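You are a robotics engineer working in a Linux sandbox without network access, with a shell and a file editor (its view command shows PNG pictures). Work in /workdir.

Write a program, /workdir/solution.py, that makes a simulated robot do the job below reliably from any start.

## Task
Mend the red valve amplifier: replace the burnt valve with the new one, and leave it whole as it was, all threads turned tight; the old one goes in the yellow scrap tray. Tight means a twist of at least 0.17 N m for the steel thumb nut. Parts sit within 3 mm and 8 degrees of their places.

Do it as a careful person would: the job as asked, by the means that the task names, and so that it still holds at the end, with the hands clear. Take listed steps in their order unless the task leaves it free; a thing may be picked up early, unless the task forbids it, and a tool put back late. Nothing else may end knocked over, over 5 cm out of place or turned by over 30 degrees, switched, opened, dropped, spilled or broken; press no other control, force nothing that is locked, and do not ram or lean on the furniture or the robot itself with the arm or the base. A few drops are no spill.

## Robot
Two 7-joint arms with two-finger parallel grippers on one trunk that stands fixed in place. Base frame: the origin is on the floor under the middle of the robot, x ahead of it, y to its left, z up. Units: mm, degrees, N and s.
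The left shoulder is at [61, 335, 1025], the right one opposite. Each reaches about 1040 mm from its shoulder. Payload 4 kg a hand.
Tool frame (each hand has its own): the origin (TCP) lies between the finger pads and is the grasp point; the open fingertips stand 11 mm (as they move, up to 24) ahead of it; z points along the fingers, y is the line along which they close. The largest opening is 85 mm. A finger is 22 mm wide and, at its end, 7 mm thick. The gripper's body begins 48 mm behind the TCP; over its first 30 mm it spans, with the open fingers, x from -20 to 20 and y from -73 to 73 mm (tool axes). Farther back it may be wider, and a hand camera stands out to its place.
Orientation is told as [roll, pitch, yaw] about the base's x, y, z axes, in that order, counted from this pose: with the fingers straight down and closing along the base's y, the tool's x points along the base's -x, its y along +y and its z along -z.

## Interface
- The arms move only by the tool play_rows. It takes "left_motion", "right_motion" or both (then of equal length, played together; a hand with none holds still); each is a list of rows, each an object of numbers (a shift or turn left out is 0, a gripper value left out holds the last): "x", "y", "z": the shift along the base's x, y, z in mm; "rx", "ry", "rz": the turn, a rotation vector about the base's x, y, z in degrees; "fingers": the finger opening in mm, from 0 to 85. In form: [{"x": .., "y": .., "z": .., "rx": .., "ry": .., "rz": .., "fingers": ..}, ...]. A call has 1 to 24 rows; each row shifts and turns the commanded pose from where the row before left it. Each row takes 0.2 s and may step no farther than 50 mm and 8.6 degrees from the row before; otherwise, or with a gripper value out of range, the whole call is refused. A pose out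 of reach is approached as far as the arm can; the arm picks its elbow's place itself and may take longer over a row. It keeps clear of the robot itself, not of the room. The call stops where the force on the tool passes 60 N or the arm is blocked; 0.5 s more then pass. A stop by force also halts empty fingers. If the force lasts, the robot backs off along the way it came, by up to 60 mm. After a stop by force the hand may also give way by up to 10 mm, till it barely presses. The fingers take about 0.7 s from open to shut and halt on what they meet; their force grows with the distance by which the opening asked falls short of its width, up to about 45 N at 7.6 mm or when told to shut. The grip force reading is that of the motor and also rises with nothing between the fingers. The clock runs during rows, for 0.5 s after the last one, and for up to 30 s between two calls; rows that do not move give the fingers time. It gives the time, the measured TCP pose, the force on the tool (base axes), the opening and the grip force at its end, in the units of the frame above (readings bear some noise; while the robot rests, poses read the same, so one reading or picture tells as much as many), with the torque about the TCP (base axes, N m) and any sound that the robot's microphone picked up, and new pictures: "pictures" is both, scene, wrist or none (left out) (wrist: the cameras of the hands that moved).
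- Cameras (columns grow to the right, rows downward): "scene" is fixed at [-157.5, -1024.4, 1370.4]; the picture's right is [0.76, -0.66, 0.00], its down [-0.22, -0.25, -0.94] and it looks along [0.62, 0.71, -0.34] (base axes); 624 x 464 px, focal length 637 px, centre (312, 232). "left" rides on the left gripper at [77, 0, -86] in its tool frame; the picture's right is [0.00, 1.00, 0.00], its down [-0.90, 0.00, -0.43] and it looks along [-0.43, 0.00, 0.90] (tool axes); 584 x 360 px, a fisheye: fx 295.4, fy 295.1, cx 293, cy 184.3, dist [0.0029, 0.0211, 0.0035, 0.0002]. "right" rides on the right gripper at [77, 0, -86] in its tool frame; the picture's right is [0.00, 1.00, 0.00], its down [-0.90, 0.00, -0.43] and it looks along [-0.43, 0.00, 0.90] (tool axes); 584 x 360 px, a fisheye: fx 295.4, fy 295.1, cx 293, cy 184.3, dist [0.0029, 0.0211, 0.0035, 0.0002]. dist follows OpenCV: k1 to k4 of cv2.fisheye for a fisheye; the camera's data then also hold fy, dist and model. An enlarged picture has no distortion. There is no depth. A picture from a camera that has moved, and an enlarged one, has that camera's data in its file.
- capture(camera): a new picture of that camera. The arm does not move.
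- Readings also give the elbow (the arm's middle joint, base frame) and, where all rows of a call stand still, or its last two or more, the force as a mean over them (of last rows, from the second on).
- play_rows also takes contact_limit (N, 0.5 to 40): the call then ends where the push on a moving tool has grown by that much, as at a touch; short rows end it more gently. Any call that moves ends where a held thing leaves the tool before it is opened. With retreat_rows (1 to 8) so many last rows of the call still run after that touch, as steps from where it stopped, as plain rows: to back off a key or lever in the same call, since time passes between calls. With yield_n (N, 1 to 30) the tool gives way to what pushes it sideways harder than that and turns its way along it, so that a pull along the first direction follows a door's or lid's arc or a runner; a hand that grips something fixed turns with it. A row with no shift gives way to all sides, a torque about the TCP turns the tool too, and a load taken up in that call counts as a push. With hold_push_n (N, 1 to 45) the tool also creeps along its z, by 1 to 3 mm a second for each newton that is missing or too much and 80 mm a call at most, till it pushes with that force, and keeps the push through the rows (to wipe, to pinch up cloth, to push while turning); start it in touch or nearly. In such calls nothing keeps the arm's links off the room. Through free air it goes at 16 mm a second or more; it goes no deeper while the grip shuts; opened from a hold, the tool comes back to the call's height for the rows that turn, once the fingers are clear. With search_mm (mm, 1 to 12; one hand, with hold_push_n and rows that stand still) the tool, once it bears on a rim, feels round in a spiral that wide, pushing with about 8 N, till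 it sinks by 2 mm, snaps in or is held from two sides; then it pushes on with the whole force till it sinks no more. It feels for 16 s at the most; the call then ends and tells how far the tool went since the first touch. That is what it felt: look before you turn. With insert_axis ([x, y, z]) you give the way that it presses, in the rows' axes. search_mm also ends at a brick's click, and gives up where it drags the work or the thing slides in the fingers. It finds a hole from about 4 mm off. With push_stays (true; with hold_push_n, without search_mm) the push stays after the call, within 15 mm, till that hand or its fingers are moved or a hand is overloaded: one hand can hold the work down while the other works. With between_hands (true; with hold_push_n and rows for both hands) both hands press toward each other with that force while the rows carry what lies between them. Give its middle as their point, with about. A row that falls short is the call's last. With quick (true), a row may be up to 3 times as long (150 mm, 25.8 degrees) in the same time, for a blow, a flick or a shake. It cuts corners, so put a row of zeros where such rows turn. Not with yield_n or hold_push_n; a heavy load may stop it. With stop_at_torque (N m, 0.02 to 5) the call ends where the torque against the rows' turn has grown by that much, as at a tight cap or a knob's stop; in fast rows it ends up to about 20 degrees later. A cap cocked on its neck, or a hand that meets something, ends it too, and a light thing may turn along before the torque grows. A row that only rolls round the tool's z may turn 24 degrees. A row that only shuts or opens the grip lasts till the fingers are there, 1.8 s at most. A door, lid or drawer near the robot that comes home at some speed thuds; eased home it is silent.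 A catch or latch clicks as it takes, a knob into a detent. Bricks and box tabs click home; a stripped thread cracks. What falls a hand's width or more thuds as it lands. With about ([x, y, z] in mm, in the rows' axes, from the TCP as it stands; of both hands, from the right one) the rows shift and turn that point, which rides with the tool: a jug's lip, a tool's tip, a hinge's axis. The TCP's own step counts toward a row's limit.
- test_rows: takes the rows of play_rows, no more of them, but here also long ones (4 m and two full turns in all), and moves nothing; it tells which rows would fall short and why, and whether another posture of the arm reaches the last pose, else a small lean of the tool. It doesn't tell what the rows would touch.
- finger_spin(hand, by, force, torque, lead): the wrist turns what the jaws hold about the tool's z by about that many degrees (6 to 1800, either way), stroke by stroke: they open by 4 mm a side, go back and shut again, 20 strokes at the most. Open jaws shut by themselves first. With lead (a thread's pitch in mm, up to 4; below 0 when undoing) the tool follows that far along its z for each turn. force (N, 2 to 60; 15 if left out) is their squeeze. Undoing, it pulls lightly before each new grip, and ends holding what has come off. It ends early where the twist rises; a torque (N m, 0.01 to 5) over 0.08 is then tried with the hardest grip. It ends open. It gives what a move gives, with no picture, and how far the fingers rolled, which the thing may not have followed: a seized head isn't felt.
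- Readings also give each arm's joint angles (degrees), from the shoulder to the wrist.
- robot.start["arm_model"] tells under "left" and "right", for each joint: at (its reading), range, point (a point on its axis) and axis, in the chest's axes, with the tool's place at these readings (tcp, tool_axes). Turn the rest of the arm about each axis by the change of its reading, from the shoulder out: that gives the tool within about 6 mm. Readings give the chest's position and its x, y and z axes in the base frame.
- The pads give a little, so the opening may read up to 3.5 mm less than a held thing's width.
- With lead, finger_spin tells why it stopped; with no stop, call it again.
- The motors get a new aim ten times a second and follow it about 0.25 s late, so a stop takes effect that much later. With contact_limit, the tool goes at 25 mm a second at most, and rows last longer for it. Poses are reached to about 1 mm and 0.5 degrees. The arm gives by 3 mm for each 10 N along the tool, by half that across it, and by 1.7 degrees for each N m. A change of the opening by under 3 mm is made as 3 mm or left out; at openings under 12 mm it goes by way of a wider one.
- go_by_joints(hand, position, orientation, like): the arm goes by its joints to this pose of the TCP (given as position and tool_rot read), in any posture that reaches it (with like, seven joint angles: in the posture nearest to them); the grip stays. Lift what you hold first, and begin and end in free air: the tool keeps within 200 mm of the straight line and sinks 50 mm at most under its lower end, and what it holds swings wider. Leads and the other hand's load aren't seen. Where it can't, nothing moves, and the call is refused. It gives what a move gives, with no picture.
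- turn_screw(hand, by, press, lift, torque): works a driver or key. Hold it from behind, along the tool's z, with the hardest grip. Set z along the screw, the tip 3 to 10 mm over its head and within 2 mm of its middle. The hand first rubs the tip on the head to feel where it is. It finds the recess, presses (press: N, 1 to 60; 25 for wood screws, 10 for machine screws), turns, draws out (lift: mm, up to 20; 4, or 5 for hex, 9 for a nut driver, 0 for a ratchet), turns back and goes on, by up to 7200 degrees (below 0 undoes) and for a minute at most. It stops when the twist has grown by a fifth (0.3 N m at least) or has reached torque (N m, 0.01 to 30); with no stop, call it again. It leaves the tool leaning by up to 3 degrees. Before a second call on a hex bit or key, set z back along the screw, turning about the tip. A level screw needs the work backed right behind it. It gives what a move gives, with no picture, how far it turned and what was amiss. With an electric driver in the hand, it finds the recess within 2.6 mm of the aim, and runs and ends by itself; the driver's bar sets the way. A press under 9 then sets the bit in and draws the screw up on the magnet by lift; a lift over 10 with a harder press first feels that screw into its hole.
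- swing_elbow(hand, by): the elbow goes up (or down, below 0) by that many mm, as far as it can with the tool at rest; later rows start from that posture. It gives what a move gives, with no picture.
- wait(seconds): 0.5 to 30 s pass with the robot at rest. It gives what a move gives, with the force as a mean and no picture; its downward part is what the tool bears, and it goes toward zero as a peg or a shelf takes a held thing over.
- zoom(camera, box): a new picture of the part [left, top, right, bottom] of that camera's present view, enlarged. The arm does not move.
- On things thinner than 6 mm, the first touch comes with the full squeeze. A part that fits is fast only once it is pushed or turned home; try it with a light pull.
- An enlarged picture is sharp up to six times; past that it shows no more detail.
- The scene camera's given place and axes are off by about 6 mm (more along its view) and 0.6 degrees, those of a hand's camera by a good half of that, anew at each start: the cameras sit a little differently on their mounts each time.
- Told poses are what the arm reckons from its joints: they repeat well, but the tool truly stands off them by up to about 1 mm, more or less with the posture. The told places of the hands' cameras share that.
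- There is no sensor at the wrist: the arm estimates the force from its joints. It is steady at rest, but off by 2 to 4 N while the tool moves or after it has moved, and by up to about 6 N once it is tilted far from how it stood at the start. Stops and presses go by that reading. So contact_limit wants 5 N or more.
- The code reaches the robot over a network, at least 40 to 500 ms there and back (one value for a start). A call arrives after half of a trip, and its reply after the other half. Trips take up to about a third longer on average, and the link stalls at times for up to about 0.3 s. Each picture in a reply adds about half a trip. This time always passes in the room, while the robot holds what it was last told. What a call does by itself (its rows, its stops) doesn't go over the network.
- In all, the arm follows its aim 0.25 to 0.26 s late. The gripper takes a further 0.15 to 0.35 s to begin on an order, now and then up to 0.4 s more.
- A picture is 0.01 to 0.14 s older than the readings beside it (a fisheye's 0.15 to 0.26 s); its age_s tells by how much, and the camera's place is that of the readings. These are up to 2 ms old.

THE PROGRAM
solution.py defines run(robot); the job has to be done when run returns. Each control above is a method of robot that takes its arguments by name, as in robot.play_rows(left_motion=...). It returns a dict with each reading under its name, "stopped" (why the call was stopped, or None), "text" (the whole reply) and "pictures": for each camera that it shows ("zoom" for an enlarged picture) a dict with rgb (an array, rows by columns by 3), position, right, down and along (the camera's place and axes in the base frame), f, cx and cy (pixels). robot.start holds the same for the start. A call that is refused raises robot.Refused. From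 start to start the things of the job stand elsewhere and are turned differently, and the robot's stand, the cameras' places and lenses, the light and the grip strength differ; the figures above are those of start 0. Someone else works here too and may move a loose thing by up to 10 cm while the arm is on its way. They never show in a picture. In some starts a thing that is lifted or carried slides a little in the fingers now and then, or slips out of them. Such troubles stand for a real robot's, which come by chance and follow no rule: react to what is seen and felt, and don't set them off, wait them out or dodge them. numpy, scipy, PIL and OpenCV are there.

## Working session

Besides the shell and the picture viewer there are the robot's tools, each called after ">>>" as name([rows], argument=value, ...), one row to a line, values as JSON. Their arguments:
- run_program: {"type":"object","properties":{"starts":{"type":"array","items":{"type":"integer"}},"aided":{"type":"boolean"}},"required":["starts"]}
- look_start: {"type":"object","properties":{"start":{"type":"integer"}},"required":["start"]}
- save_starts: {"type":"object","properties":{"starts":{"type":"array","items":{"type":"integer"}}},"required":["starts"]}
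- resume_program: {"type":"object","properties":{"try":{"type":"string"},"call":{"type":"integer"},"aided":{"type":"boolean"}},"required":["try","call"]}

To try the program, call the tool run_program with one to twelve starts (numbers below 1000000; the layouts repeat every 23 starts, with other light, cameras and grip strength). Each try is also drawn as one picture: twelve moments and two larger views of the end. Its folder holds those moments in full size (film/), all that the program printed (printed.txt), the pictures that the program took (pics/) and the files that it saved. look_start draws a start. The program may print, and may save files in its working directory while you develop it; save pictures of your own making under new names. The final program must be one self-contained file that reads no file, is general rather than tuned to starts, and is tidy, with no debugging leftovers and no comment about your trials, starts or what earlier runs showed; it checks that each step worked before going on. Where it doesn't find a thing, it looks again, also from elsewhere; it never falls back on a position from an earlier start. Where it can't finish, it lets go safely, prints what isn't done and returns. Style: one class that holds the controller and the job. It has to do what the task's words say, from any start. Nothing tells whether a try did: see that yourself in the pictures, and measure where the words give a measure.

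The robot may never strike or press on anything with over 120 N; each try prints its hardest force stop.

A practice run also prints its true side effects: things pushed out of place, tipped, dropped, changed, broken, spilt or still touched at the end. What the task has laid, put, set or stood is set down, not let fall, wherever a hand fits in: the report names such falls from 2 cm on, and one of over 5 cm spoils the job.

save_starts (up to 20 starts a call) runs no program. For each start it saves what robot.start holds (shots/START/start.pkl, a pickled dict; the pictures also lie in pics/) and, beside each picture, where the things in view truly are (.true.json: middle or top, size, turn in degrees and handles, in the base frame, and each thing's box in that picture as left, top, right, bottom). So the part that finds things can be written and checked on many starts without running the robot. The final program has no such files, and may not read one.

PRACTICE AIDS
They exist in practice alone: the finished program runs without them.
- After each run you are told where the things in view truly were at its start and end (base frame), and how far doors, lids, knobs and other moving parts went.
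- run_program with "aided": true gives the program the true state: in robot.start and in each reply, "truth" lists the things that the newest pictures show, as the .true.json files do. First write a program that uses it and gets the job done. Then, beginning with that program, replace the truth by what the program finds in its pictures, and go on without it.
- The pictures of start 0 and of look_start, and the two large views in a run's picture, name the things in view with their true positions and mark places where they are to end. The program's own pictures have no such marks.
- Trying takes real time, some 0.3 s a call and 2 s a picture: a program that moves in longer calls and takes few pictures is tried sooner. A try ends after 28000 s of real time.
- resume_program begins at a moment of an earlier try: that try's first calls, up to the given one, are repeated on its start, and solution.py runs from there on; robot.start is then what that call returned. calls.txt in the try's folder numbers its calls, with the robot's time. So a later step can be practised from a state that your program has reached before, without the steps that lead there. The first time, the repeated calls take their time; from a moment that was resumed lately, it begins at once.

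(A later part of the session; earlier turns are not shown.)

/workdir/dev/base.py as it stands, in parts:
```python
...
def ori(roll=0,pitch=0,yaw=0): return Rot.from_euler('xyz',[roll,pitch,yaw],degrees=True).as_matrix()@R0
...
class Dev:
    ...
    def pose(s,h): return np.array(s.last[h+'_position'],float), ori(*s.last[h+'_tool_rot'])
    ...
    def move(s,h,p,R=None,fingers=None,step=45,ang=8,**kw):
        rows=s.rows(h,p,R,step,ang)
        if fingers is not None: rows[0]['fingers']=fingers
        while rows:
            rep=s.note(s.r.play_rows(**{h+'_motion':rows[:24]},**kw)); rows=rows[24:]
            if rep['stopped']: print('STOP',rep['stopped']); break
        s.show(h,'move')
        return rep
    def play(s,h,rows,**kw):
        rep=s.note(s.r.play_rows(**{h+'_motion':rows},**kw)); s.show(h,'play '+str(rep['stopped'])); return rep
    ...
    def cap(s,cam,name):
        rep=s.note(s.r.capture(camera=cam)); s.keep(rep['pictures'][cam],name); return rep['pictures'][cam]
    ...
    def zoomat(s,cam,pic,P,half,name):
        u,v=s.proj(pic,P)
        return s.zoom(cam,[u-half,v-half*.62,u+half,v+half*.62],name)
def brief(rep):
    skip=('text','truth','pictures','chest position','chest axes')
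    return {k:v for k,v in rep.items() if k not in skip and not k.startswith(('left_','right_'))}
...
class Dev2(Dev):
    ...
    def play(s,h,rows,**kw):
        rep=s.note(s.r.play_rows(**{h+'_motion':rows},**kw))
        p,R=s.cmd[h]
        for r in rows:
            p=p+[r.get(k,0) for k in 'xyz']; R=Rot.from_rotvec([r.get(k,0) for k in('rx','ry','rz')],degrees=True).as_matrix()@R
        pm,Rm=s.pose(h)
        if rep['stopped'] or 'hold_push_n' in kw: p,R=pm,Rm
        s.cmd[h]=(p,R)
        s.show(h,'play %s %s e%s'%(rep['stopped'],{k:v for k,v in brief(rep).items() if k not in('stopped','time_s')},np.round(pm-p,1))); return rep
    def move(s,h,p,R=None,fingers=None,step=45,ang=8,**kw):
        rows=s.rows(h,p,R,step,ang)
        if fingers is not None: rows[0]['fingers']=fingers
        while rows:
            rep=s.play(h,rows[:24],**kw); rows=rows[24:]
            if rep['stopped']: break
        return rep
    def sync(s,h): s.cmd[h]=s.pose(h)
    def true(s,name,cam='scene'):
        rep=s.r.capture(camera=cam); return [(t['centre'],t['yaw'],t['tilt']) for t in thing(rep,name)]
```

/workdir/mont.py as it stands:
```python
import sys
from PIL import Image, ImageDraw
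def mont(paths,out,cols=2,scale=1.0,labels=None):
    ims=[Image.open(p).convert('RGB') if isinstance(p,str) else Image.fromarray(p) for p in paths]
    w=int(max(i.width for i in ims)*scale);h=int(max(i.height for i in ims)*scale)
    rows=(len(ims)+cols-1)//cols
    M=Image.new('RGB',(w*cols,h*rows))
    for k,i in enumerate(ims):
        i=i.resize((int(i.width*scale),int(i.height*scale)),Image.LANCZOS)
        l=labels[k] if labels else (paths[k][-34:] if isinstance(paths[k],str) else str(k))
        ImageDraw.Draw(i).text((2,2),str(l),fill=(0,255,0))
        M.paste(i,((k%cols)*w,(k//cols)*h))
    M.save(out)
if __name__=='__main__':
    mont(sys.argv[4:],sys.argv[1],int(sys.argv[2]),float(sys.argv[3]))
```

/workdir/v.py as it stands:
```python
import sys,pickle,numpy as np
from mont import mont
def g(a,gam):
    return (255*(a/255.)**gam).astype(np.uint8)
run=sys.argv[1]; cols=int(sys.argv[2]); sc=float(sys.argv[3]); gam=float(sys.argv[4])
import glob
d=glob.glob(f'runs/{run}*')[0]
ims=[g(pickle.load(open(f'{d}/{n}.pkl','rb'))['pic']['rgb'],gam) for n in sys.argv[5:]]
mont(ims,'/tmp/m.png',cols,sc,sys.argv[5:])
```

```bash
cd /workdir && sed -i "s/skip=('text','truth',/skip=('text','truth','arm_model',/" dev/base.py && sed 's/{.stopped.*//' runs/008_start0/printed.txt | cut -c1-260 | awk 'NR<12 || NR%2==0 || NR>36'
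```

```text
play None {"right joints allow a turn about the tool's z of": [250.0, -170.0]} e[ 0.2 -0.5  0. ] right t 301.0 [616.2, -149.5, 850.0] [0.1, 0.3, -122.7] F [0.6, 1.3, 0.2] T [-0.12, -0.13, 0.17] w 24.8 44.3 j7 2.0
play stopped in row 8 (right hand): the force on the tool changed by as much as was asked; the commanded pose now lies on the row's line, as far along as the tool got {"right joints allow a turn about the tool's z of": [250.0, -170.0], 'stopped in row 8 (right
([616.0, -149.0, 812.0], -80.0, 0)
0 [616.1, -150.0, 832.6] -123.0 [1.9, -1.1, 2.7] -0.02 23.2 ([616.0, -149.0, 812.0], -146.0, 0) 
1 [617.1, -149.2, 832.6] -123.3 [1.2, 1.2, -0.2] -0.12 24.8  
2 [617.0, -149.4, 832.8] -123.6 [2.4, -0.8, -0.4] -0.19 24.5  
3 [617.1, -149.0, 832.8] -123.2 [3.4, -1.1, 0.3] -0.1 23.2 ([616.0, -149.0, 811.0], 34.0, 0) 
4 [616.9, -149.3, 833.1] -123.4 [2.3, -0.2, -1.9] 0.03 24.8  
5 [616.9, -149.4, 832.9] -123.1 [4.2, 1.3, 0.1] -0.14 24.5  
6 [617.2, -148.9, 832.9] -123.4 [1.6, 0.4, -0.8] -0.06 23.2 ([616.0, -149.0, 811.0], -147.0, 0) 
7 [617.3, -148.9, 832.2] -123.1 [2.1, 2.0, 0.5] -0.09 24.8  
8 [617.3, -148.9, 832.6] -123.1 [0.8, 2.9, -0.9] -0.19 24.0  
10 [617.4, -148.5, 832.9] -123.2 [3.2, 0.7, -1.7] -0.1 24.5  
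12 [617.0, -149.1, 833.1] -123.4 [3.3, -0.2, -0.8] 0.03 24.8 ([616.0, -149.0, 810.0], -162.0, 0) 
14 [617.2, -149.1, 832.1] -123.3 [3.2, 0.9, -0.1] -0.13 23.2  
16 [616.8, -149.2, 832.9] -123.0 [0.7, -0.2, 0.8] 0.03 24.5  
18 [617.3, -148.9, 832.0] -123.3 [1.0, 1.7, -0.4] -0.05 24.8 ([616.0, -149.0, 809.0], -163.0, 0) 
20 [617.1, -148.8, 833.0] -123.5 [3.3, 3.1, -1.1] -0.4 23.2  
22 [617.2, -148.9, 832.6] -123.4 [1.0, 1.7, -3.0] 0.12 24.5  
24 [617.3, -148.9, 832.5] -123.4 [3.5, 0.9, 0.2] 0.06 24.8 ([616.0, -149.0, 808.0], -164.0, 0) 
26 [617.3, -148.7, 832.9] -123.2 [4.0, 2.4, 0.1] -0.21 23.2  
28 [617.0, -149.2, 832.7] -123.3 [1.1, 1.7, -0.8] -0.19 24.5  
30 [617.3, -148.9, 832.6] -123.2 [4.6, 3.5, 0.6] 0.03 24.8 ([616.0, -149.0, 808.0], -164.0, 0) 
32 [617.2, -148.9, 832.6] -123.0 [1.0, -1.2, -1.6] -0.02 23.2  
33 [617.1, -149.0, 833.0] -123.3 [2.3, 2.1, -0.3] -0.11 24.8 ([616.0, -149.0, 807.0], 17.0, 0) 
34 [617.2, -148.7, 832.7] -123.4 [3.4, 0.7, -2.6] 0.05 24.5 ([616.0, -149.0, 807.0], -45.0, 0) 
35 [616.9, -148.9, 832.1] -123.2 [0.7, 0.2, 0.2] 0.14 23.2 ([616.0, -149.0, 807.0], -101.0, 0) 
36 [616.6, -149.4, 832.9] -122.6 [-0.7, -0.9, -1.8] 0.08 24.0 ([616.0, -149.0, 807.0], -139.0, 0) 
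37 [616.7, -149.2, 832.5] -122.4 [2.3, -0.9, -1.8] 0.45 23.5 ([616.0, -149.0, 807.0], -140.0, 0) 
38 [616.8, -149.0, 832.7] -122.6 [2.9, -2.6, 0.2] 0.27 23.5 ([616.0, -149.0, 807.0], -141.0, 0) 
39 [616.7, -149.2, 832.9] -122.4 [1.9, -0.7, -1.4] 0.29 23.5 ([616.0, -149.0, 807.0], -141.0, 0) 
40 [616.7, -149.3, 832.7] -122.4 [1.1, 0.9, -0.6] 0.41 23.5 ([616.0, -149.0, 807.0], -142.0, 0) 
41 [616.7, -149.5, 832.5] -122.6 [1.0, -1.1, 0.6] 0.24 23.5 ([616.0, -149.0, 807.0], -142.0, 0) 
42 [616.7, -149.5, 832.5] -122.5 [0.6, -0.1, 0.6] 0.38 23.2 ([616.0, -149.0, 807.0], -143.0, 0) 
43 [616.7, -149.5, 832.2] -122.7 [5.1, 0.6, -1.8] 0.14 23.2 ([616.0, -149.0, 807.0], -143.0, 0) 
```

```bash
cd /workdir && python3 - <<'E'
s=open('dev/base.py').read()
s=s.replace("if k not in('stopped','time_s')}","if k not in('stopped','time_s') and not k.startswith(('stopped','right j','left j'))}").replace("(rep['stopped'],{k","(str(rep['stopped'])[:60],{k")
open('dev/base.py','w').write(s)
E
cat > dev/e7.py <<'E'
def run(robot):
    d=Dev2(robot)
    d.move('right',[616,-149,950],ori(0,0,-92))
    d.move('right',[520,-200,950],ori(0,0,-92))
    p=d.cap('right','top0')
    d.move('right',[650,-240,950],ori(0,0,-92))
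    d.move('right',[650,-240,790],ori(0,0,-92))
    d.move('right',[650,-240,770],step=3,contact_limit=6)
    d.play('right',[{'fingers':40},{'z':40},{'z':40},{'z':40},{'z':40},{'z':40}])
    d.move('right',[450,-300,1050],ori(0,0,-92))
    d.move('left',[625,103,950],ori(0,0,88-31),fingers=36)
    z=828
    for k in range(50):
        d.quiet=True
        d.move('left',[625,103,z],ori(0,0,88-31))
        d.play('left',[{'fingers':0}]+[{'rz':15.5,'z':0.03}]*4+[{}])
        z+=0.12
        z0=d.last['left_position'][2]
        if k>33:
            d.play('left',[{'z':4},{},{}])
            print(k,d.last['left_position'],z0)
            if d.last['left_position'][2]>z0+2.5: break
            d.play('left',[{'z':-4}])
        d.play('left',[{'fingers':33}])
    d.quiet=False
    d.play('left',[{'z':10},{'z':10},{'z':40},{'z':40}])
    d.move('left',[560,180,930],ori(0,0,88))
    d.move('left',[560,180,790],ori(0,0,88))
    d.move('left',[560,180,770],step=3,contact_limit=6)
    d.play('left',[{'fingers':40},{'z':40},{'z':40},{'z':40},{'z':40},{'z':40}])
    d.move('left',[450,300,1050],ori(0,0,88))
    d.move('right',[620,-23,960],ori(0,0,-92),fingers=80)
    d.move('right',[620,-23,880],ori(0,0,-92))
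    d.play('right',[{'fingers':0},{},{}])
    for k in range(3): d.play('right',[{'z':5},{},{}])
    d.move('right',[620,-23,985],step=20)
    print(d.true('guard'))
    p=d.cap('scene','s1');  d.zoomat('scene',p,[620,-23,880],100,'s1z')
    p=d.cap('right','g1')
    d.move('right',[580,-520,985],ori(0,0,-92-0))
    d.move('right',[580,-520,850])
    d.move('right',[580,-520,825],step=3,contact_limit=6)
    d.play('right',[{'fingers':80},{'z':40},{'z':40},{'z':40},{'z':40}])
    print(d.true('guard'))
    d.move('right',[619,-69,1000],ori(0,0,-182))
    p=d.cap('right','top1'); d.zoomat('right',p,[640,-40,800],150,'top1z')
    d.move('right',[619,-69,930],ori(0,0,-92),fingers=50)
    p=d.cap('right','v1'); d.zoomat('right',p,[619,-69,835],70,'v1z')
    d.move('right',[619,-69,865],ori(0,0,-92))
    d.play('right',[{'fingers':0},{},{}])
    for k in range(6): d.play('right',[{'z':3},{},{}])
    d.move('right',[619,-69,960],step=20)
    print(d.true('burnt'))
    p=d.cap('right','v2'); d.zoomat('right',p,[619,-69,797],40,'v2z')
    p=d.cap('scene','s2');  d.zoomat('scene',p,[619,-69,900],40,'s2z')
E
cat dev/base.py dev/e7.py > solution.py
```

```text
(no output)
```

>>> resume_program(try="007_start0", call=175, aided=true)

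```text
start 0: the program ran to its end; ended at 615 s after 166 calls; force stops 0; side effects: amp burnt is still touched; picture: runs/009_start0/film.png
truly, at the start (base frame, mm): red valve amplifier middle [650.0, -24.0, 799.0], turned -92.0 degrees; black valve guard middle [620.0, -23.0, 840.0], turned -92.0 degrees; small valve middle [622.0, 37.0, 828.0], turned -92.0 degrees; small valve middle [621.0, -3.0, 828.0], turned -92.0 degrees; new valve middle [769.0, -408.0, 766.0], turned -32.0 degrees; steel thumb nut middle [625.0, 103.0, 807.0], turned -92.0 degrees; steel thumb nut middle [616.0, -149.0, 807.0], turned -92.0 degrees; burnt valve middle [619.0, -69.0, 837.0], turned -92.0 degrees; yellow scrap tray top [930.0, 194.0, 754.0], turned -111.0 degrees; blue cloth middle [718.0, 260.0, 771.0], its own corners [[605.0, 240.0, 751.0], [709.0, 260.0, 751.0], [843.0, 333.0, 752.0], [680.0, 218.0, 754.0]], 18% lying open
truly, at the end (base frame, mm): red valve amplifier middle [650.0, -24.0, 799.0], turned -92.0 degrees; black valve guard middle [581.0, -520.0, 794.0], turned -92.0 degrees; small valve middle [622.0, 37.0, 828.0], turned -92.0 degrees; small valve middle [621.0, -3.0, 828.0], turned -92.0 degrees; new valve middle [769.0, -408.0, 766.0], turned -32.0 degrees; steel thumb nut middle [560.0, 179.0, 758.0], turned -68.0 degrees; steel thumb nut middle [649.0, -241.0, 758.0], turned -67.0 degrees; burnt valve middle [618.0, -69.0, 931.0], turned -92.0 degrees; yellow scrap tray top [930.0, 194.0, 754.0], turned -111.0 degrees; wooden valve holder middle [699.0, -344.0, 762.0], turned -97.0 degrees; blue cloth middle [718.0, 260.0, 771.0], its own corners [[605.0, 240.0, 751.0], [709.0, 260.0, 751.0], [843.0, 333.0,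 752.0], [680.0, 218.0, 754.0]], 18% lying open
 [620.1, -22.0, 985.6] [0.1, -0.2, -92.1] F [0.3, -0.6, -2.9] T [0.22, -0.16, -0.16] w 56.0 44.0 j7 38.2
[([620.0, -22.0, 944.0], -92.0, 0)]
play None {} e[ 0.9 -0.8  1.1] right t 585.0 [580.9, -520.8, 986.1] [0.1, -0.1, -92.2] F [0.6, 2.5, -2.8] T [-0.12, 0.07, -0.13] w 56.0 44.9 j7 71.1
play None {} e[0.6 1.1 0.1] right t 586.5 [580.6, -518.9, 850.1] [0.1, -0.2, -92.2] F [0.9, -1.5, -2.1] T [0.19, -0.12, -0.09] w 56.0 44.5 j7 64.3
play stopped in row 7 (right hand): the force on the tool changed {} e[0. 0. 0.] right t 588.6 [581.3, -519.4, 839.9] [0.1, -0.3, -92.2] F [-1.4, -0.6, -1.9] T [0.28, -0.25, 0.12] w 56.0 44.4 j7 64.1
play None {} e[-0.8 -0.7 -0.8] right t 591.7 [580.5, -520.1, 999.1] [0.1, -0.2, -92.2] F [0.5, 1.1, -2.4] T [-0.16, 0.23, -0.14] w 80.5 0.2 j7 71.8
[([581.0, -520.0, 794.0], -92.0, 0)]
play None {} e[-1.9 -0.6 -1.2] right t 595.3 [617.1, -69.6, 998.8] [0.1, 0.0, 178.2] F [2.0, 0.8, -0.4] T [-0.3, 0.29, -0.19] w 80.5 0.0 j7 -44.9
play None {} e[-1.2 -0.6  0.1] right t 599.9 [617.8, -69.6, 930.1] [0.0, 0.1, -92.1] F [-1.0, -0.5, 0.7] T [0.18, 0.02, -0.18] w 50.5 0.2 j7 36.7
play None {} e[-1.7 -0.7  0. ] right t 601.8 [617.3, -69.7, 865.0] [-0.1, 0.0, -92.1] F [2.3, -0.3, -2.4] T [-0.04, 0.17, -0.08] w 50.5 0.1 j7 33.5
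play None {} e[-0.9 -1.2  0.7] right t 603.9 [618.1, -70.2, 865.7] [0.1, 0.2, -92.2] F [3.8, -1.4, -0.3] T [-0.28, -0.04, -0.07] w 30.0 44.5 j7 33.6
play None {} e[-0.9 -1.2 -2.3] right t 605.3 [618.1, -70.2, 865.7] [0.1, 0.2, -92.2] F [4.7, -0.5, -4.6] T [-0.26, -0.11, -0.12] w 30.0 44.7 j7 33.6
play None {} e[-0.9 -1.2 -5.3] right t 606.6 [618.1, -70.2, 865.7] [0.1, 0.3, -92.2] F [5.6, 0.1, -9.1] T [-0.2, -0.2, -0.12] w 30.0 44.0 j7 33.6
play None {} e[-0.9 -1.3 -7.9] right t 607.9 [618.1, -70.3, 866.1] [0.0, 0.3, -92.2] F [6.4, 0.8, -12.9] T [-0.14, -0.25, -0.12] w 30.0 44.1 j7 33.7
play None {} e[-0.7 -1.1 -7.7] right t 609.3 [618.3, -70.1, 869.3] [0.0, 0.3, -92.2] F [3.9, 1.3, -11.6] T [-0.23, -0.53, -0.2] w 30.0 43.8 j7 33.8
play None {'heard': 'pop'} e[-1.  -0.9 -0.3] right t 610.6 [618.0, -69.9, 879.7] [-0.3, 0.0, -92.2] F [1.8, 1.8, -2.2] T [-0.24, 0.07, -0.27] w 30.0 45.3 j7 34.5
play None {} e[-1.2 -1.1 -0.1] right t 611.9 [617.8, -70.1, 882.9] [-0.2, 0.0, -92.2] F [0.8, 1.6, -2.5] T [-0.21, -0.07, -0.29] w 30.0 44.3 j7 34.7
play None {} e[-1.1 -1.1 -0.2] right t 613.5 [617.9, -70.1, 959.8] [-0.3, 0.1, -92.2] F [-0.8, -0.2, -1.8] T [0.11, -0.12, -0.07] w 30.0 44.7 j7 38.5
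[([618.0, -69.0, 930.0], -92.0, 1)]
```

```bash
cd /workdir && cut -c1-210 runs/009_start0/printed.txt | sed -n '5,8p;10,45p' | sed 's/play //; s/: the force on the tool changed//'; python3 v.py 009 3 1 .6 top1 top1z v1z v2 v2z s2z
```

```text
stopped in row 6 (right hand) {} e[0. 0. 0.] right t 307.0 [649.3, -241.0, 778.7] [0.0, 0.3, -91.7] F [-1.2, 0.4, 2.4] T [0.04, -0.23, 0.21] w 23.2 44.6 j7 40.7
None {} e[-0.2 -0.1 -1.3] right t 310.1 [649.1, -241.1, 977.4] [0.0, 0.3, -91.7] F [-0.6, 2.6, 0.1] T [-0.33, -0.17, -0.02] w 40.0 0.1 j7 49.1
None {} e[0.  0.2 0.5] right t 312.6 [450.0, -299.8, 1050.5] [0.1, -0.2, -92.2] F [0.9, 2.1, -0.2] T [-0.2, 0.07, -0.16] w 40.5 0.0 j7 34.8
None {} e[-0.3 -0.4 -0.8] left t 314.9 [624.7, 102.6, 949.2] [0.2, 0.0, 57.2] F [0.0, 0.1, -0.9] T [0.03, 0.03, 0.15] w 36.5 0.1 j7 95.5
35 [624.5, 103.3, 828.6] 828.5
36 [624.7, 102.9, 831.8] 828.1
None {} e[-0.3  0.7 -4.3] left t 558.2 [624.7, 103.7, 932.1] [0.1, -0.2, 118.9] F [0.2, 1.2, -2.8] T [-0.08, 0.04, 0.04] w 23.2 44.6 j7 73.2
None {} e[-0.6 -0.7 -4.2] left t 559.7 [559.4, 179.3, 925.8] [0.1, 0.0, 87.9] F [-0.1, 0.6, 0.0] T [-0.03, 0.04, -0.02] w 23.2 44.6 j7 116.1
None {} e[ 0.   0.  -4.8] left t 561.2 [560.0, 180.0, 785.2] [0.1, 0.0, 88.1] F [0.7, 1.9, -1.3] T [-0.24, 0.21, 0.02] w 23.2 44.9 j7 122.7
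stopped in row 6 (left hand)  {} e[0. 0. 0.] left t 563.2 [560.3, 180.4, 774.4] [0.2, 0.0, 88.1] F [-0.1, 1.0, 1.4] T [-0.04, 0.18, 0.01] w 23.2 44.7 j7 122.9
None {} e[ 0.2 -0.4 -0.8] left t 566.3 [560.5, 180.0, 973.6] [0.1, 0.0, 88.1] F [0.7, 0.1, -1.1] T [0.05, 0.13, -0.03] w 40.0 0.1 j7 113.2
None {} e[ 0.1 -1.  -0.1] left t 568.6 [450.1, 299.0, 1049.9] [-0.1, 0.0, 87.6] F [-1.2, 0.5, -0.3] T [0.0, -0.04, 0.13] w 40.0 0.0 j7 127.8
None {} e[ 0.2 -0.3  0. ] right t 570.9 [620.2, -23.3, 960.0] [-0.2, -0.5, -92.2] F [1.1, 1.4, -0.5] T [-0.24, 0.12, 0.07] w 80.0 0.2 j7 36.4
None {} e[0.3 0.1 0.1] right t 572.2 [620.3, -22.9, 880.1] [0.1, -0.2, -92.2] F [2.3, 0.5, -1.1] T [-0.08, 0.1, -0.12] w 80.0 0.1 j7 31.5
None {} e[0.4 0.1 0.6] right t 574.6 [620.4, -22.9, 880.6] [0.1, -0.2, -92.2] F [2.5, 0.2, -1.0] T [0.02, 0.17, -0.17] w 56.0 44.5 j7 31.5
None {} e[0.1 0.2 0. ] right t 576.0 [620.1, -22.8, 885.0] [0.1, -0.2, -92.2] F [2.4, 1.3, -3.8] T [-0.24, 0.16, -0.39] w 56.0 44.4 j7 31.7
None {} e[ 0.7 -0.3  0.7] right t 577.3 [620.7, -23.3, 890.7] [0.1, -0.2, -92.2] F [0.4, -1.3, -3.9] T [0.14, -0.03, -0.4] w 56.0 44.0 j7 32.0
None {} e[ 0.3 -0.1  0.8] right t 578.6 [620.3, -23.1, 895.8] [0.1, -0.2, -92.2] F [-0.3, 0.0, -4.0] T [0.11, -0.06, -0.51] w 56.0 44.0 j7 32.3
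None {} e[0.1 1.  0.6] right t 580.4 [620.1, -22.0, 985.6] [0.1, -0.2, -92.1] F [0.3, -0.6, -2.9] T [0.22, -0.16, -0.16] w 56.0 44.0 j7 38.2
[([620.0, -22.0, 944.0], -92.0, 0)]
None {} e[ 0.9 -0.8  1.1] right t 585.0 [580.9, -520.8, 986.1] [0.1, -0.1, -92.2] F [0.6, 2.5, -2.8] T [-0.12, 0.07, -0.13] w 56.0 44.9 j7 71.1
None {} e[0.6 1.1 0.1] right t 586.5 [580.6, -518.9, 850.1] [0.1, -0.2, -92.2] F [0.9, -1.5, -2.1] T [0.19, -0.12, -0.09] w 56.0 44.5 j7 64.3
stopped in row 7 (right hand) {} e[0. 0. 0.] right t 588.6 [581.3, -519.4, 839.9] [0.1, -0.3, -92.2] F [-1.4, -0.6, -1.9] T [0.28, -0.25, 0.12] w 56.0 44.4 j7 64.1
None {} e[-0.8 -0.7 -0.8] right t 591.7 [580.5, -520.1, 999.1] [0.1, -0.2, -92.2] F [0.5, 1.1, -2.4] T [-0.16, 0.23, -0.14] w 80.5 0.2 j7 71.8
[([581.0, -520.0, 794.0], -92.0, 0)]
None {} e[-1.9 -0.6 -1.2] right t 595.3 [617.1, -69.6, 998.8] [0.1, 0.0, 178.2] F [2.0, 0.8, -0.4] T [-0.3, 0.29, -0.19] w 80.5 0.0 j7 -44.9
None {} e[-1.2 -0.6  0.1] right t 599.9 [617.8, -69.6, 930.1] [0.0, 0.1, -92.1] F [-1.0, -0.5, 0.7] T [0.18, 0.02, -0.18] w 50.5 0.2 j7 36.7
None {} e[-1.7 -0.7  0. ] right t 601.8 [617.3, -69.7, 865.0] [-0.1, 0.0, -92.1] F [2.3, -0.3, -2.4] T [-0.04, 0.17, -0.08] w 50.5 0.1 j7 33.5
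None {} e[-0.9 -1.2  0.7] right t 603.9 [618.1, -70.2, 865.7] [0.1, 0.2, -92.2] F [3.8, -1.4, -0.3] T [-0.28, -0.04, -0.07] w 30.0 44.5 j7 33.6
None {} e[-0.9 -1.2 -2.3] right t 605.3 [618.1, -70.2, 865.7] [0.1, 0.2, -92.2] F [4.7, -0.5, -4.6] T [-0.26, -0.11, -0.12] w 30.0 44.7 j7 33.6
None {} e[-0.9 -1.2 -5.3] right t 606.6 [618.1, -70.2, 865.7] [0.1, 0.3, -92.2] F [5.6, 0.1, -9.1] T [-0.2, -0.2, -0.12] w 30.0 44.0 j7 33.6
None {} e[-0.9 -1.3 -7.9] right t 607.9 [618.1, -70.3, 866.1] [0.0, 0.3, -92.2] F [6.4, 0.8, -12.9] T [-0.14, -0.25, -0.12] w 30.0 44.1 j7 33.7
None {} e[-0.7 -1.1 -7.7] right t 609.3 [618.3, -70.1, 869.3] [0.0, 0.3, -92.2] F [3.9, 1.3, -11.6] T [-0.23, -0.53, -0.2] w 30.0 43.8 j7 33.8
None {'heard': 'pop'} e[-1.  -0.9 -0.3] right t 610.6 [618.0, -69.9, 879.7] [-0.3, 0.0, -92.2] F [1.8, 1.8, -2.2] T [-0.24, 0.07, -0.27] w 30.0 45.3 j7 34.5
None {} e[-1.2 -1.1 -0.1] right t 611.9 [617.8, -70.1, 882.9] [-0.2, 0.0, -92.2] F [0.8, 1.6, -2.5] T [-0.21, -0.07, -0.29] w 30.0 44.3 j7 34.7
None {} e[-1.1 -1.1 -0.2] right t 613.5 [617.9, -70.1, 959.8] [-0.3, 0.1, -92.2] F [-0.8, -0.2, -1.8] T [0.11, -0.12, -0.07] w 30.0 44.7 j7 38.5
[([618.0, -69.0, 930.0], -92.0, 1)]
```

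View /tmp/m.png

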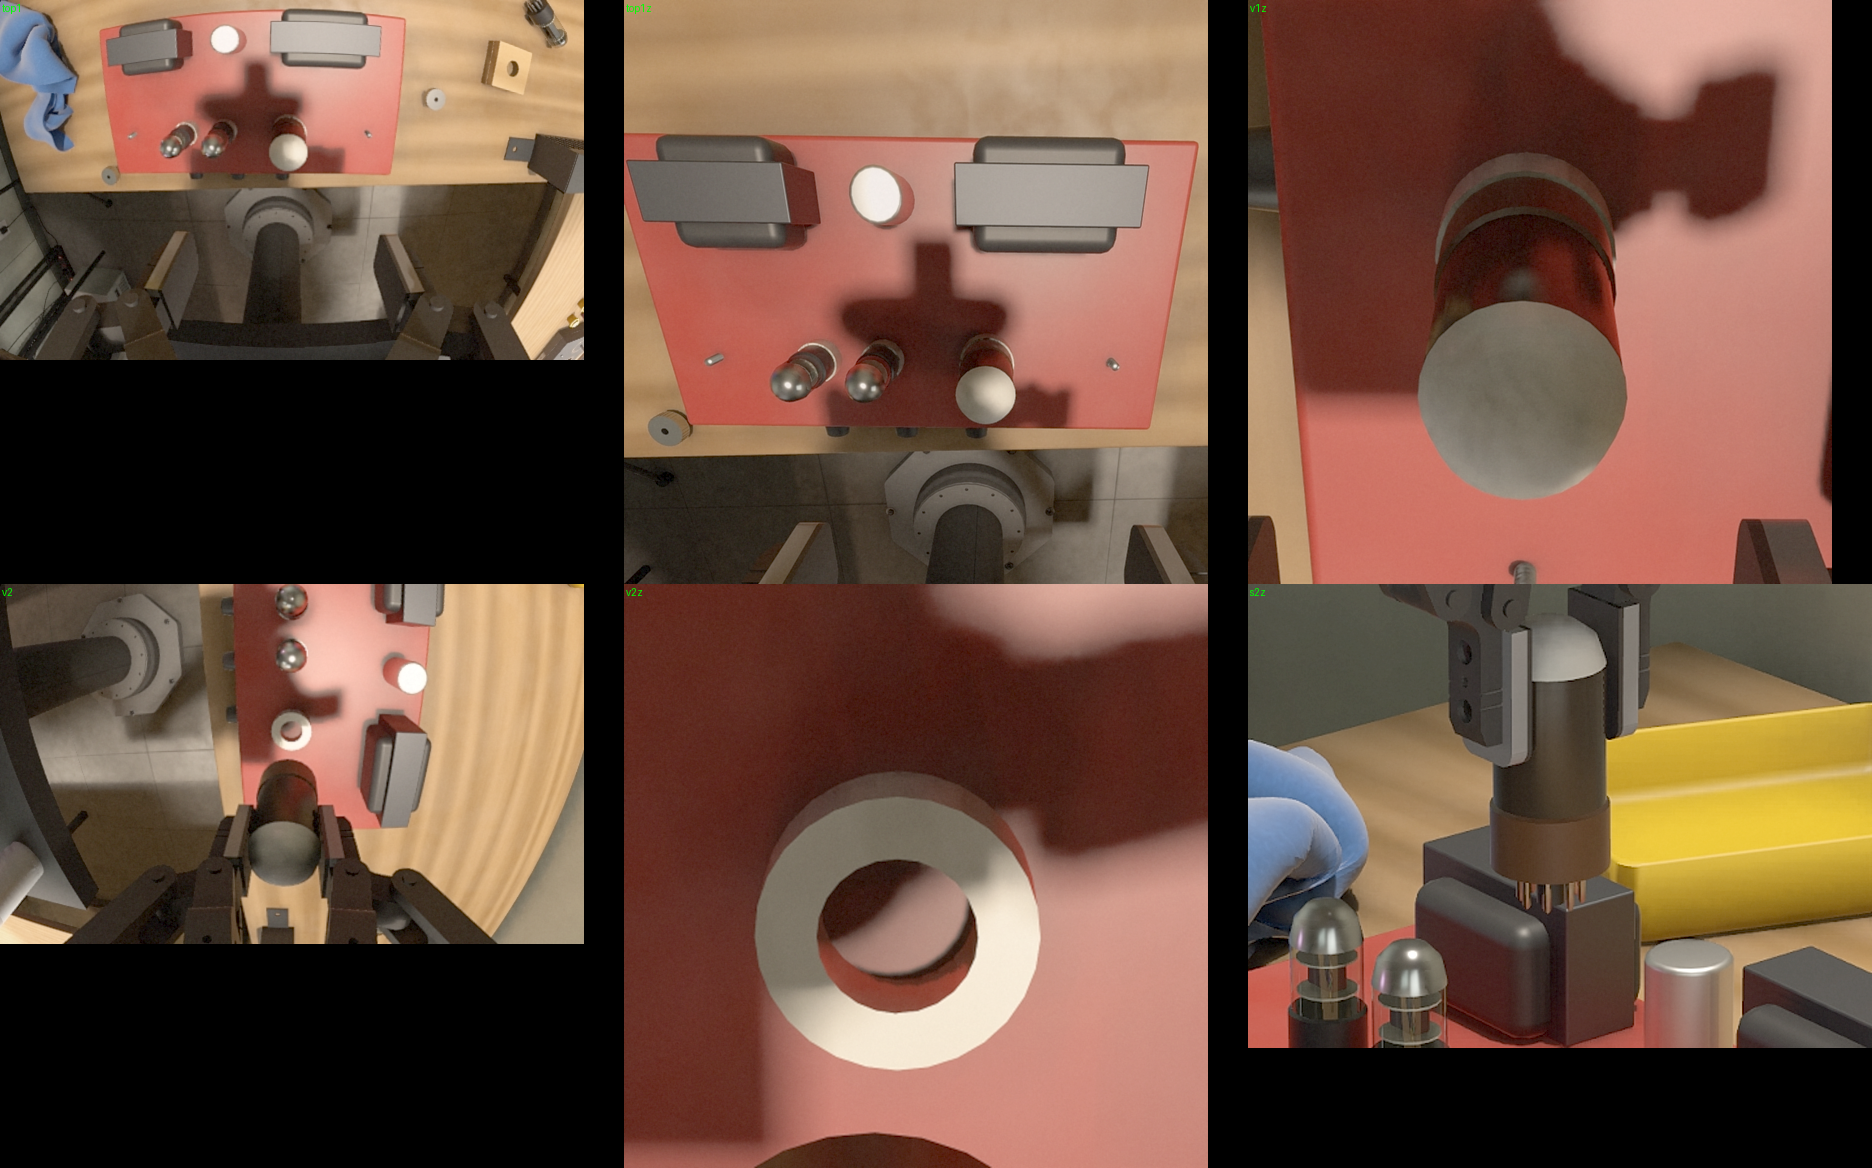

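```bash
cd /workdir && tail -2 runs/009_start0/calls.txt; cat > dev/e8.py <<'E'
def run(robot):
    d=Dev2(robot)
    for dx,dy,yaw in [(0,0,-92),(0,0,-115),(0,0,-160),(1.5,0,-92),(3,0,-92),(0,4.5,-92)]:
        d.quiet=True
        d.move('right',[618.8+dx,-69.3+dy,885],ori(0,0,yaw)); d.play('right',[{}])
        print('==',dx,dy,yaw,d.last['right_position'],d.true('burnt'))
        d.quiet=False
        d.move('right',[618.8+dx,-69.3+dy,860],step=2,contact_limit=6)
        d.play('right',[{}]*8,hold_push_n=25)
        print(d.true('burnt'))
        d.play('right',[{'z':3}]*8)
        d.sync('right')
E
cat dev/base.py dev/e8.py > solution.py
```

```text
340 614.8 s capture
341 615.1 s zoom
```

>>> resume_program(try="009_start0", call=341, aided=true)

```text
start 0: the program ran to its end; ended at 686 s after 42 calls; force stops 0; side effects: amp burnt is still touched; picture: runs/010_start0/film.png
truly, at the start (base frame, mm): red valve amplifier middle [650.0, -24.0, 799.0], turned -92.0 degrees; black valve guard middle [620.0, -23.0, 840.0], turned -92.0 degrees; small valve middle [622.0, 37.0, 828.0], turned -92.0 degrees; small valve middle [621.0, -3.0, 828.0], turned -92.0 degrees; new valve middle [769.0, -408.0, 766.0], turned -32.0 degrees; steel thumb nut middle [625.0, 103.0, 807.0], turned -92.0 degrees; steel thumb nut middle [616.0, -149.0, 807.0], turned -92.0 degrees; burnt valve middle [619.0, -69.0, 837.0], turned -92.0 degrees; yellow scrap tray top [930.0, 194.0, 754.0], turned -111.0 degrees; blue cloth middle [718.0, 260.0, 771.0], its own corners [[605.0, 240.0, 751.0], [709.0, 260.0, 751.0], [843.0, 333.0, 752.0], [680.0, 218.0, 754.0]], 18% lying open
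truly, at the end (base frame, mm): red valve amplifier middle [650.0, -24.0, 799.0], turned -92.0 degrees; black valve guard middle [581.0, -520.0, 794.0], turned -92.0 degrees; small valve middle [622.0, 37.0, 828.0], turned -92.0 degrees; small valve middle [621.0, -3.0, 828.0], turned -92.0 degrees; new valve middle [769.0, -408.0, 766.0], turned -32.0 degrees; steel thumb nut middle [560.0, 179.0, 758.0], turned -68.0 degrees; steel thumb nut middle [649.0, -240.0, 758.0], turned -49.0 degrees; burnt valve middle [618.0, -64.0, 854.0], turned -84.0 degrees; yellow scrap tray top [930.0, 194.0, 754.0], turned -111.0 degrees; wooden valve holder middle [699.0, -344.0, 762.0], turned -97.0 degrees; blue cloth middle [718.0, 260.0, 771.0], its own corners [[605.0, 240.0, 751.0], [709.0, 260.0, 751.0], [843.0, 333.0, 752.0], [680.0, 218.0, 754.0]], 18% lying open; yellow scrap tray middle [930.0, 194.0, 765.0], turned -111.0 degrees
-23. ] right t 640.4 [618.8, -69.6, 861.1] [0.2, -0.3, -114.8] F [3.3, 0.6, -12.2] T [-0.2, -0.25, -0.22] w 30.0 44.4 j7 12.7
== 0 0 -160 [619.0, -68.9, 890.7] [([619.0, -68.0, 867.0], -160.0, 0)]
play None {} e[-0.1 -0.3  9. ] right t 646.9 [618.7, -69.6, 869.0] [-0.1, 0.3, -160.4] F [-0.4, -2.1, 4.7] T [-0.21, 0.12, 0.13] w 30.0 44.7 j7 -29.7
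play None {'heard': 'snap'} e[0. 0. 0.] right t 649.3 [618.8, -69.7, 859.7] [-0.1, 0.4, -160.4] F [-4.8, -5.5, 24.5] T [-0.44, 0.54, 0.34] w 30.0 44.9 j7 -30.0
[([619.0, -69.0, 836.0], -160.0, 0)]
play None {} e[  0.    0.4 -22.5] right t 652.0 [618.8, -69.3, 861.2] [0.2, 0.3, -160.4] F [4.0, 0.4, -11.8] T [-0.52, 0.03, 0.17] w 30.0 45.0 j7 -29.8
== 1.5 0 -92 [620.3, -68.7, 891.4] [([620.0, -68.0, 868.0], -92.0, 1)]
play stopped in row 13 (right hand): the force on the tool change {} e[0. 0. 0.] right t 659.5 [620.9, -68.5, 870.7] [-0.5, -0.1, -92.0] F [1.0, 0.9, 1.3] T [-0.19, 0.27, 0.13] w 30.0 44.5 j7 35.8
play None {'heard': 'snap'} e[0. 0. 0.] right t 661.8 [619.6, -69.5, 860.0] [-0.5, -0.1, -92.0] F [-8.4, -6.7, 24.5] T [-0.06, 0.38, 0.03] w 30.0 44.2 j7 35.3
[([619.0, -69.0, 837.0], -92.0, 1)]
play None {} e[  0.4   0.2 -20.4] right t 664.5 [620.0, -69.3, 863.6] [-0.7, -0.2, -92.0] F [-1.0, -0.8, -5.3] T [-0.45, 0.55, -0.21] w 30.0 45.1 j7 35.9
== 3 0 -92 [622.4, -68.8, 889.9] [([622.0, -68.0, 867.0], -92.0, 1)]
play stopped in row 13 (right hand): the force on the tool change {} e[0. 0. 0.] right t 670.1 [622.4, -68.1, 870.8] [0.3, 0.2, -92.0] F [1.6, -1.4, 2.2] T [0.19, 0.13, -0.09] w 30.0 44.8 j7 35.3
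play None {} e[0. 0. 0.] right t 672.4 [622.9, -67.9, 870.7] [0.6, 0.5, -92.0] F [-1.5, -0.3, 24.3] T [-0.2, 0.45, -0.09] w 30.0 44.8 j7 35.3
[([623.0, -67.0, 847.0], -92.0, 1)]
play None {} e[ -0.4  -0.7 -15.2] right t 675.1 [622.5, -68.6, 879.5] [0.1, 0.1, -92.0] F [2.9, -1.1, -3.0] T [0.18, 0.29, -0.34] w 30.0 44.6 j7 36.2
== 0 4.5 -92 [618.4, -65.1, 884.3] [([618.0, -64.0, 861.0], -84.0, 0)]
play stopped in row 11 (right hand): the force on the tool change {} e[0. 0. 0.] right t 680.4 [618.2, -64.6, 870.7] [0.1, 0.1, -92.0] F [1.5, 0.7, 0.3] T [-0.08, 0.22, -0.12] w 29.5 44.5 j7 35.2
play None {} e[0. 0. 0.] right t 682.7 [619.7, -63.6, 870.5] [0.2, 0.3, -92.0] F [-2.3, -2.6, 24.0] T [-0.11, 0.6, -0.14] w 29.5 45.0 j7 35.5
[([619.0, -63.0, 848.0], -84.0, 0)]
play None {} e[ -1.6  -1.1 -17.5] right t 685.4 [618.1, -64.7, 877.0] [0.2, 0.1, -92.0] F [2.8, -0.6, -3.2] T [0.18, 0.34, -0.2] w 29.5 45.2 j7 35.8
```

```bash
cd /workdir && grep -n "58[0-3]\.[0-9] s" runs/009_start0/calls.txt; cat >> dev/base.py <<'E'
def fine(d,h,p,R,tol=0.5):
    q=d.quiet; d.quiet=True
    d.move(h,p,R); d.play(h,[{}])
    for k in range(3):
        pm,Rm=d.pose(h)
        if np.linalg.norm(pm-p)<tol and Rot.from_matrix(R@Rm.T).magnitude()<np.radians(.4): break
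        d.sync(h); d.move(h,p,R); d.play(h,[{}])
    d.quiet=q
E
cat > dev/e9.py <<'E'
def run(robot):
    d=Dev2(robot)
    for dx,dy,yaw in [(0,0,0),(1.2,0,0),(0,2,0),(2.5,0,0),(0,0,1),(0,3.5,0),(0,0,2)]:
        fine(d,'right',np.array([620.3+dx,-22.9+dy,905]),ori(0,0,-92.2+yaw))
        print('==',dx,dy,yaw,d.last['right_position'],d.last['right_tool_rot'],d.true('guard'))
        d.move('right',[620.3+dx,-22.9+dy,870],step=2,contact_limit=7)
        print(d.true('guard'))
        d.play('right',[{}]*4,hold_push_n=12)
        print(d.true('guard'))
        d.quiet=True
        d.play('right',[{'z':4}]*8)
        d.quiet=False
        d.sync('right')
E
cat dev/base.py dev/e9.py > solution.py
```

```text
312:312 580.4 s play_rows
313:313 580.6 s capture
314:314 581.0 s capture
315:315 581.4 s zoom
316:316 581.7 s capture
```

>>> resume_program(try="009_start0", call=316, aided=true)

```text
start 0: the program ran to its end; ended at 686 s after 86 calls; force stops 0; side effects: amp guard is still touched; picture: runs/011_start0/film.png
truly, at the start (base frame, mm): red valve amplifier middle [650.0, -24.0, 799.0], turned -92.0 degrees; black valve guard middle [620.0, -23.0, 840.0], turned -92.0 degrees; small valve middle [622.0, 37.0, 828.0], turned -92.0 degrees; small valve middle [621.0, -3.0, 828.0], turned -92.0 degrees; new valve middle [769.0, -408.0, 766.0], turned -32.0 degrees; steel thumb nut middle [625.0, 103.0, 807.0], turned -92.0 degrees; steel thumb nut middle [616.0, -149.0, 807.0], turned -92.0 degrees; burnt valve middle [619.0, -69.0, 837.0], turned -92.0 degrees; yellow scrap tray top [930.0, 194.0, 754.0], turned -111.0 degrees; blue cloth middle [718.0, 260.0, 771.0], its own corners [[605.0, 240.0, 751.0], [709.0, 260.0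, 751.0], [843.0, 333.0, 752.0], [680.0, 218.0, 754.0]], 18% lying open
truly, at the end (base frame, mm): red valve amplifier middle [650.0, -24.0, 799.0], turned -92.0 degrees; black valve guard middle [619.0, -23.0, 877.0], turned -90.0 degrees; small valve middle [622.0, 37.0, 828.0], turned -92.0 degrees; small valve middle [621.0, -3.0, 828.0], turned -92.0 degrees; new valve middle [769.0, -408.0, 766.0], turned -32.0 degrees; steel thumb nut middle [560.0, 179.0, 758.0], turned -68.0 degrees; steel thumb nut middle [649.0, -240.0, 758.0], turned -49.0 degrees; burnt valve middle [619.0, -69.0, 837.0], turned -92.0 degrees; yellow scrap tray top [930.0, 194.0, 754.0], turned -111.0 degrees; blue cloth middle [718.0, 260.0, 771.0], its own corners [[605.0, 240.0, 751.0], [709.0, 260.0, 751.0], [843.0, 333.0, 752.0], [680.0, 218.0, 754.0]], 18% lying open; wooden valve holder middle [699.0, -344.0, 762.0], turned -97.0 degrees; yellow scrap tray middle [930.0, 194.0, 765.0], turned -111.0 degrees
.0, 0)]
== 0 2 0 [620.3, -21.0, 904.7] [-0.3, 0.2, -92.2] [([620.0, -21.0, 864.0], -92.0, 0)]
play stopped in row 16 (right hand): the force on the tool change {} e[0. 0. 0.] right t 618.0 [620.3, -21.7, 880.2] [-0.2, 0.0, -92.1] F [2.4, -0.5, -1.9] T [-0.24, 0.11, 0.2] w 56.0 44.5 j7 32.7
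[([620.0, -22.0, 840.0], -92.0, 0)]
play None {} e[0. 0. 0.] right t 619.9 [620.2, -21.6, 880.1] [0.0, 0.0, -92.2] F [-1.7, -2.0, 10.2] T [-0.19, -0.13, 0.12] w 56.0 44.3 j7 32.4
[([620.0, -22.0, 840.0], -92.0, 0)]
== 2.5 0 0 [622.6, -22.8, 904.6] [-0.3, 0.2, -92.2] [([622.0, -23.0, 865.0], -92.0, 0)]
play stopped in row 17 (right hand): the force on the tool change {} e[0. 0. 0.] right t 634.6 [622.2, -22.3, 880.1] [0.0, 0.1, -92.1] F [1.0, -0.1, -0.4] T [-0.18, 0.11, -0.09] w 56.0 44.5 j7 33.2
[([622.0, -22.0, 840.0], -92.0, 0)]
play None {} e[0. 0. 0.] right t 636.5 [622.0, -22.4, 880.0] [0.1, 0.2, -92.1] F [-1.7, -1.7, 9.8] T [-0.19, 0.26, -0.08] w 56.0 44.5 j7 33.2
[([622.0, -22.0, 840.0], -92.0, 0)]
== 0 0 1 [620.0, -22.4, 905.0] [0.3, -0.2, -91.3] [([620.0, -23.0, 865.0], -91.0, 0)]
play stopped in row 17 (right hand): the force on the tool change {} e[0. 0. 0.] right t 651.1 [620.9, -23.3, 880.1] [0.1, 0.1, -91.4] F [1.1, 1.7, -0.3] T [-0.27, 0.2, -0.3] w 56.0 44.1 j7 34.0
[([620.0, -23.0, 840.0], -91.0, 0)]
play None {} e[0. 0. 0.] right t 653.0 [620.9, -23.3, 880.0] [0.1, 0.1, -91.4] F [-1.3, -1.8, 10.0] T [0.14, 0.54, -0.46] w 56.0 44.4 j7 34.1
[([620.0, -23.0, 840.0], -91.0, 0)]
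== 0 3.5 0 [620.0, -19.6, 905.0] [-0.2, -0.2, -92.3] [([619.0, -20.0, 865.0], -92.0, 0)]
play stopped in row 9 (right hand): the force on the tool changed {} e[0. 0. 0.] right t 666.1 [620.6, -19.3, 894.4] [-0.2, -0.1, -92.3] F [1.3, 2.8, -2.5] T [-0.5, 0.18, -0.04] w 56.0 44.3 j7 34.6
[([620.0, -19.0, 854.0], -92.0, 0)]
play None {} e[0. 0. 0.] right t 668.0 [620.4, -18.8, 893.9] [0.1, 0.0, -92.3] F [-0.3, 0.5, 10.4] T [-0.16, -0.02, -0.02] w 56.0 44.5 j7 34.3
[([620.0, -19.0, 854.0], -92.0, 0)]
== 0 0 2 [620.7, -22.7, 904.5] [-0.4, 0.1, -90.0] [([620.0, -23.0, 864.0], -90.0, 0)]
play stopped in row 10 (right hand): the force on the tool change {} e[0. 0. 0.] right t 681.2 [620.3, -22.8, 894.1] [-0.5, 0.0, -90.0] F [2.1, 3.1, -1.5] T [-0.27, 0.19, 0.09] w 56.0 44.2 j7 37.2
[([620.0, -23.0, 854.0], -90.0, 1)]
play None {} e[0. 0. 0.] right t 683.1 [620.5, -22.6, 894.0] [-0.4, 0.0, -90.0] F [0.2, -0.4, 10.6] T [-0.19, 0.35, 0.12] w 56.0 44.4 j7 37.3
[([620.0, -23.0, 854.0], -90.0, 0)]
```

```bash
cd /workdir && sed 's/play //; s/: the force on the tool change//; s/ T \[.*//; s/{} e\[[^]]*\]//' runs/011*/printed.txt | cut -c1-200
```

```text
== 0 0 0 [620.2, -22.7, 905.2] [0.1, -0.1, -92.2] [([620.0, -23.0, 865.0], -92.0, 0)]
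stopped in row 17 (right hand)  right t 590.9 [620.5, -22.9, 880.1] [0.0, -0.2, -92.2] F [1.2, -0.4, -0.9]
[([620.0, -23.0, 840.0], -92.0, 0)]
None  right t 592.8 [620.6, -22.6, 880.1] [0.1, -0.1, -92.2] F [-0.9, -1.3, 10.8]
[([620.0, -23.0, 840.0], -92.0, 0)]
== 1.2 0 0 [621.4, -22.3, 905.3] [0.1, -0.1, -92.2] [([621.0, -22.0, 865.0], -92.0, 0)]
stopped in row 15 (right hand)  right t 607.1 [621.3, -22.7, 880.2] [0.1, -0.1, -92.2] F [0.7, -0.4, -1.6]
[([621.0, -23.0, 840.0], -92.0, 0)]
None  right t 609.0 [621.5, -22.4, 880.2] [0.1, -0.1, -92.2] F [-1.8, -1.9, 10.6]
[([621.0, -22.0, 840.0], -92.0, 0)]
== 0 2 0 [620.3, -21.0, 904.7] [-0.3, 0.2, -92.2] [([620.0, -21.0, 864.0], -92.0, 0)]
stopped in row 16 (right hand)  right t 618.0 [620.3, -21.7, 880.2] [-0.2, 0.0, -92.1] F [2.4, -0.5, -1.9]
[([620.0, -22.0, 840.0], -92.0, 0)]
None  right t 619.9 [620.2, -21.6, 880.1] [0.0, 0.0, -92.2] F [-1.7, -2.0, 10.2]
[([620.0, -22.0, 840.0], -92.0, 0)]
== 2.5 0 0 [622.6, -22.8, 904.6] [-0.3, 0.2, -92.2] [([622.0, -23.0, 865.0], -92.0, 0)]
stopped in row 17 (right hand)  right t 634.6 [622.2, -22.3, 880.1] [0.0, 0.1, -92.1] F [1.0, -0.1, -0.4]
[([622.0, -22.0, 840.0], -92.0, 0)]
None  right t 636.5 [622.0, -22.4, 880.0] [0.1, 0.2, -92.1] F [-1.7, -1.7, 9.8]
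[([622.0, -22.0, 840.0], -92.0, 0)]
== 0 0 1 [620.0, -22.4, 905.0] [0.3, -0.2, -91.3] [([620.0, -23.0, 865.0], -91.0, 0)]
stopped in row 17 (right hand)  right t 651.1 [620.9, -23.3, 880.1] [0.1, 0.1, -91.4] F [1.1, 1.7, -0.3]
[([620.0, -23.0, 840.0], -91.0, 0)]
None  right t 653.0 [620.9, -23.3, 880.0] [0.1, 0.1, -91.4] F [-1.3, -1.8, 10.0]
[([620.0, -23.0, 840.0], -91.0, 0)]
== 0 3.5 0 [620.0, -19.6, 905.0] [-0.2, -0.2, -92.3] [([619.0, -20.0, 865.0], -92.0, 0)]
stopped in row 9 (right hand)d  right t 666.1 [620.6, -19.3, 894.4] [-0.2, -0.1, -92.3] F [1.3, 2.8, -2.5]
[([620.0, -19.0, 854.0], -92.0, 0)]
None  right t 668.0 [620.4, -18.8, 893.9] [0.1, 0.0, -92.3] F [-0.3, 0.5, 10.4]
[([620.0, -19.0, 854.0], -92.0, 0)]
== 0 0 2 [620.7, -22.7, 904.5] [-0.4, 0.1, -90.0] [([620.0, -23.0, 864.0], -90.0, 0)]
stopped in row 10 (right hand)  right t 681.2 [620.3, -22.8, 894.1] [-0.5, 0.0, -90.0] F [2.1, 3.1, -1.5]
[([620.0, -23.0, 854.0], -90.0, 1)]
None  right t 683.1 [620.5, -22.6, 894.0] [-0.4, 0.0, -90.0] F [0.2, -0.4, 10.6]
[([620.0, -23.0, 854.0], -90.0, 0)]
```

```bash
cd /workdir && cat > dev/e10.py <<'E'
def run(robot):
    d=Dev2(robot)
    for dx,dy,tilt in [(0,0,0),(1,0,0),(0,1.7,0),(2.5,0,0),(0,3.3,0),(0,0,3),(0,0,6)]:
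        R=Rot.from_euler('y',tilt,degrees=True).as_matrix()@ori(0,0,-92)
        off=-R[:,2]*21-[0,0,21]
        fine(d,'right',np.array([615.8+dx,-149+dy,845])+off,R)
        print('==',dx,dy,tilt,d.last['right_position'],d.last['right_tool_rot'],d.true('nut')[1])
        d.move('right',np.array([615.8+dx,-149+dy,824])+off,step=2,contact_limit=6)
        print(d.true('nut')[1])
        d.play('right',[{}]*4,hold_push_n=8)
        print(d.true('nut')[1])
        d.quiet=True
        d.play('right',[{'z':4}]*6)
        d.quiet=False
        d.sync('right')
    dx=2.5
    fine(d,'right',np.array([615.8+dx,-149,845]),ori(0,0,-92))
    d.move('right',np.array([615.8+dx,-149,824]),step=2,contact_limit=6)
    rep=d.play('right',[{}]*4,hold_push_n=8,search_mm=4)
    print(rep['text'][-400:],d.true('nut')[1])
E
cat dev/base.py dev/e10.py > solution.py; grep -n " 5[45][0-9]\.[0-9] s" runs/008_start0/calls.txt | tr '\n' ';'; grep -c . runs/008_start0/calls.txt
```

```text
298:298 541.3 s play_rows;299:299 544.3 s play_rows;300:300 544.6 s capture;301:301 546.0 s play_rows;302:302 548.4 s play_rows;303:303 551.4 s play_rows;304:304 551.7 s capture;305:305 553.1 s play_rows;306:306 555.5 s play_rows;307:307 558.3 s play_rows;308:308 558.5 s capture;334
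```

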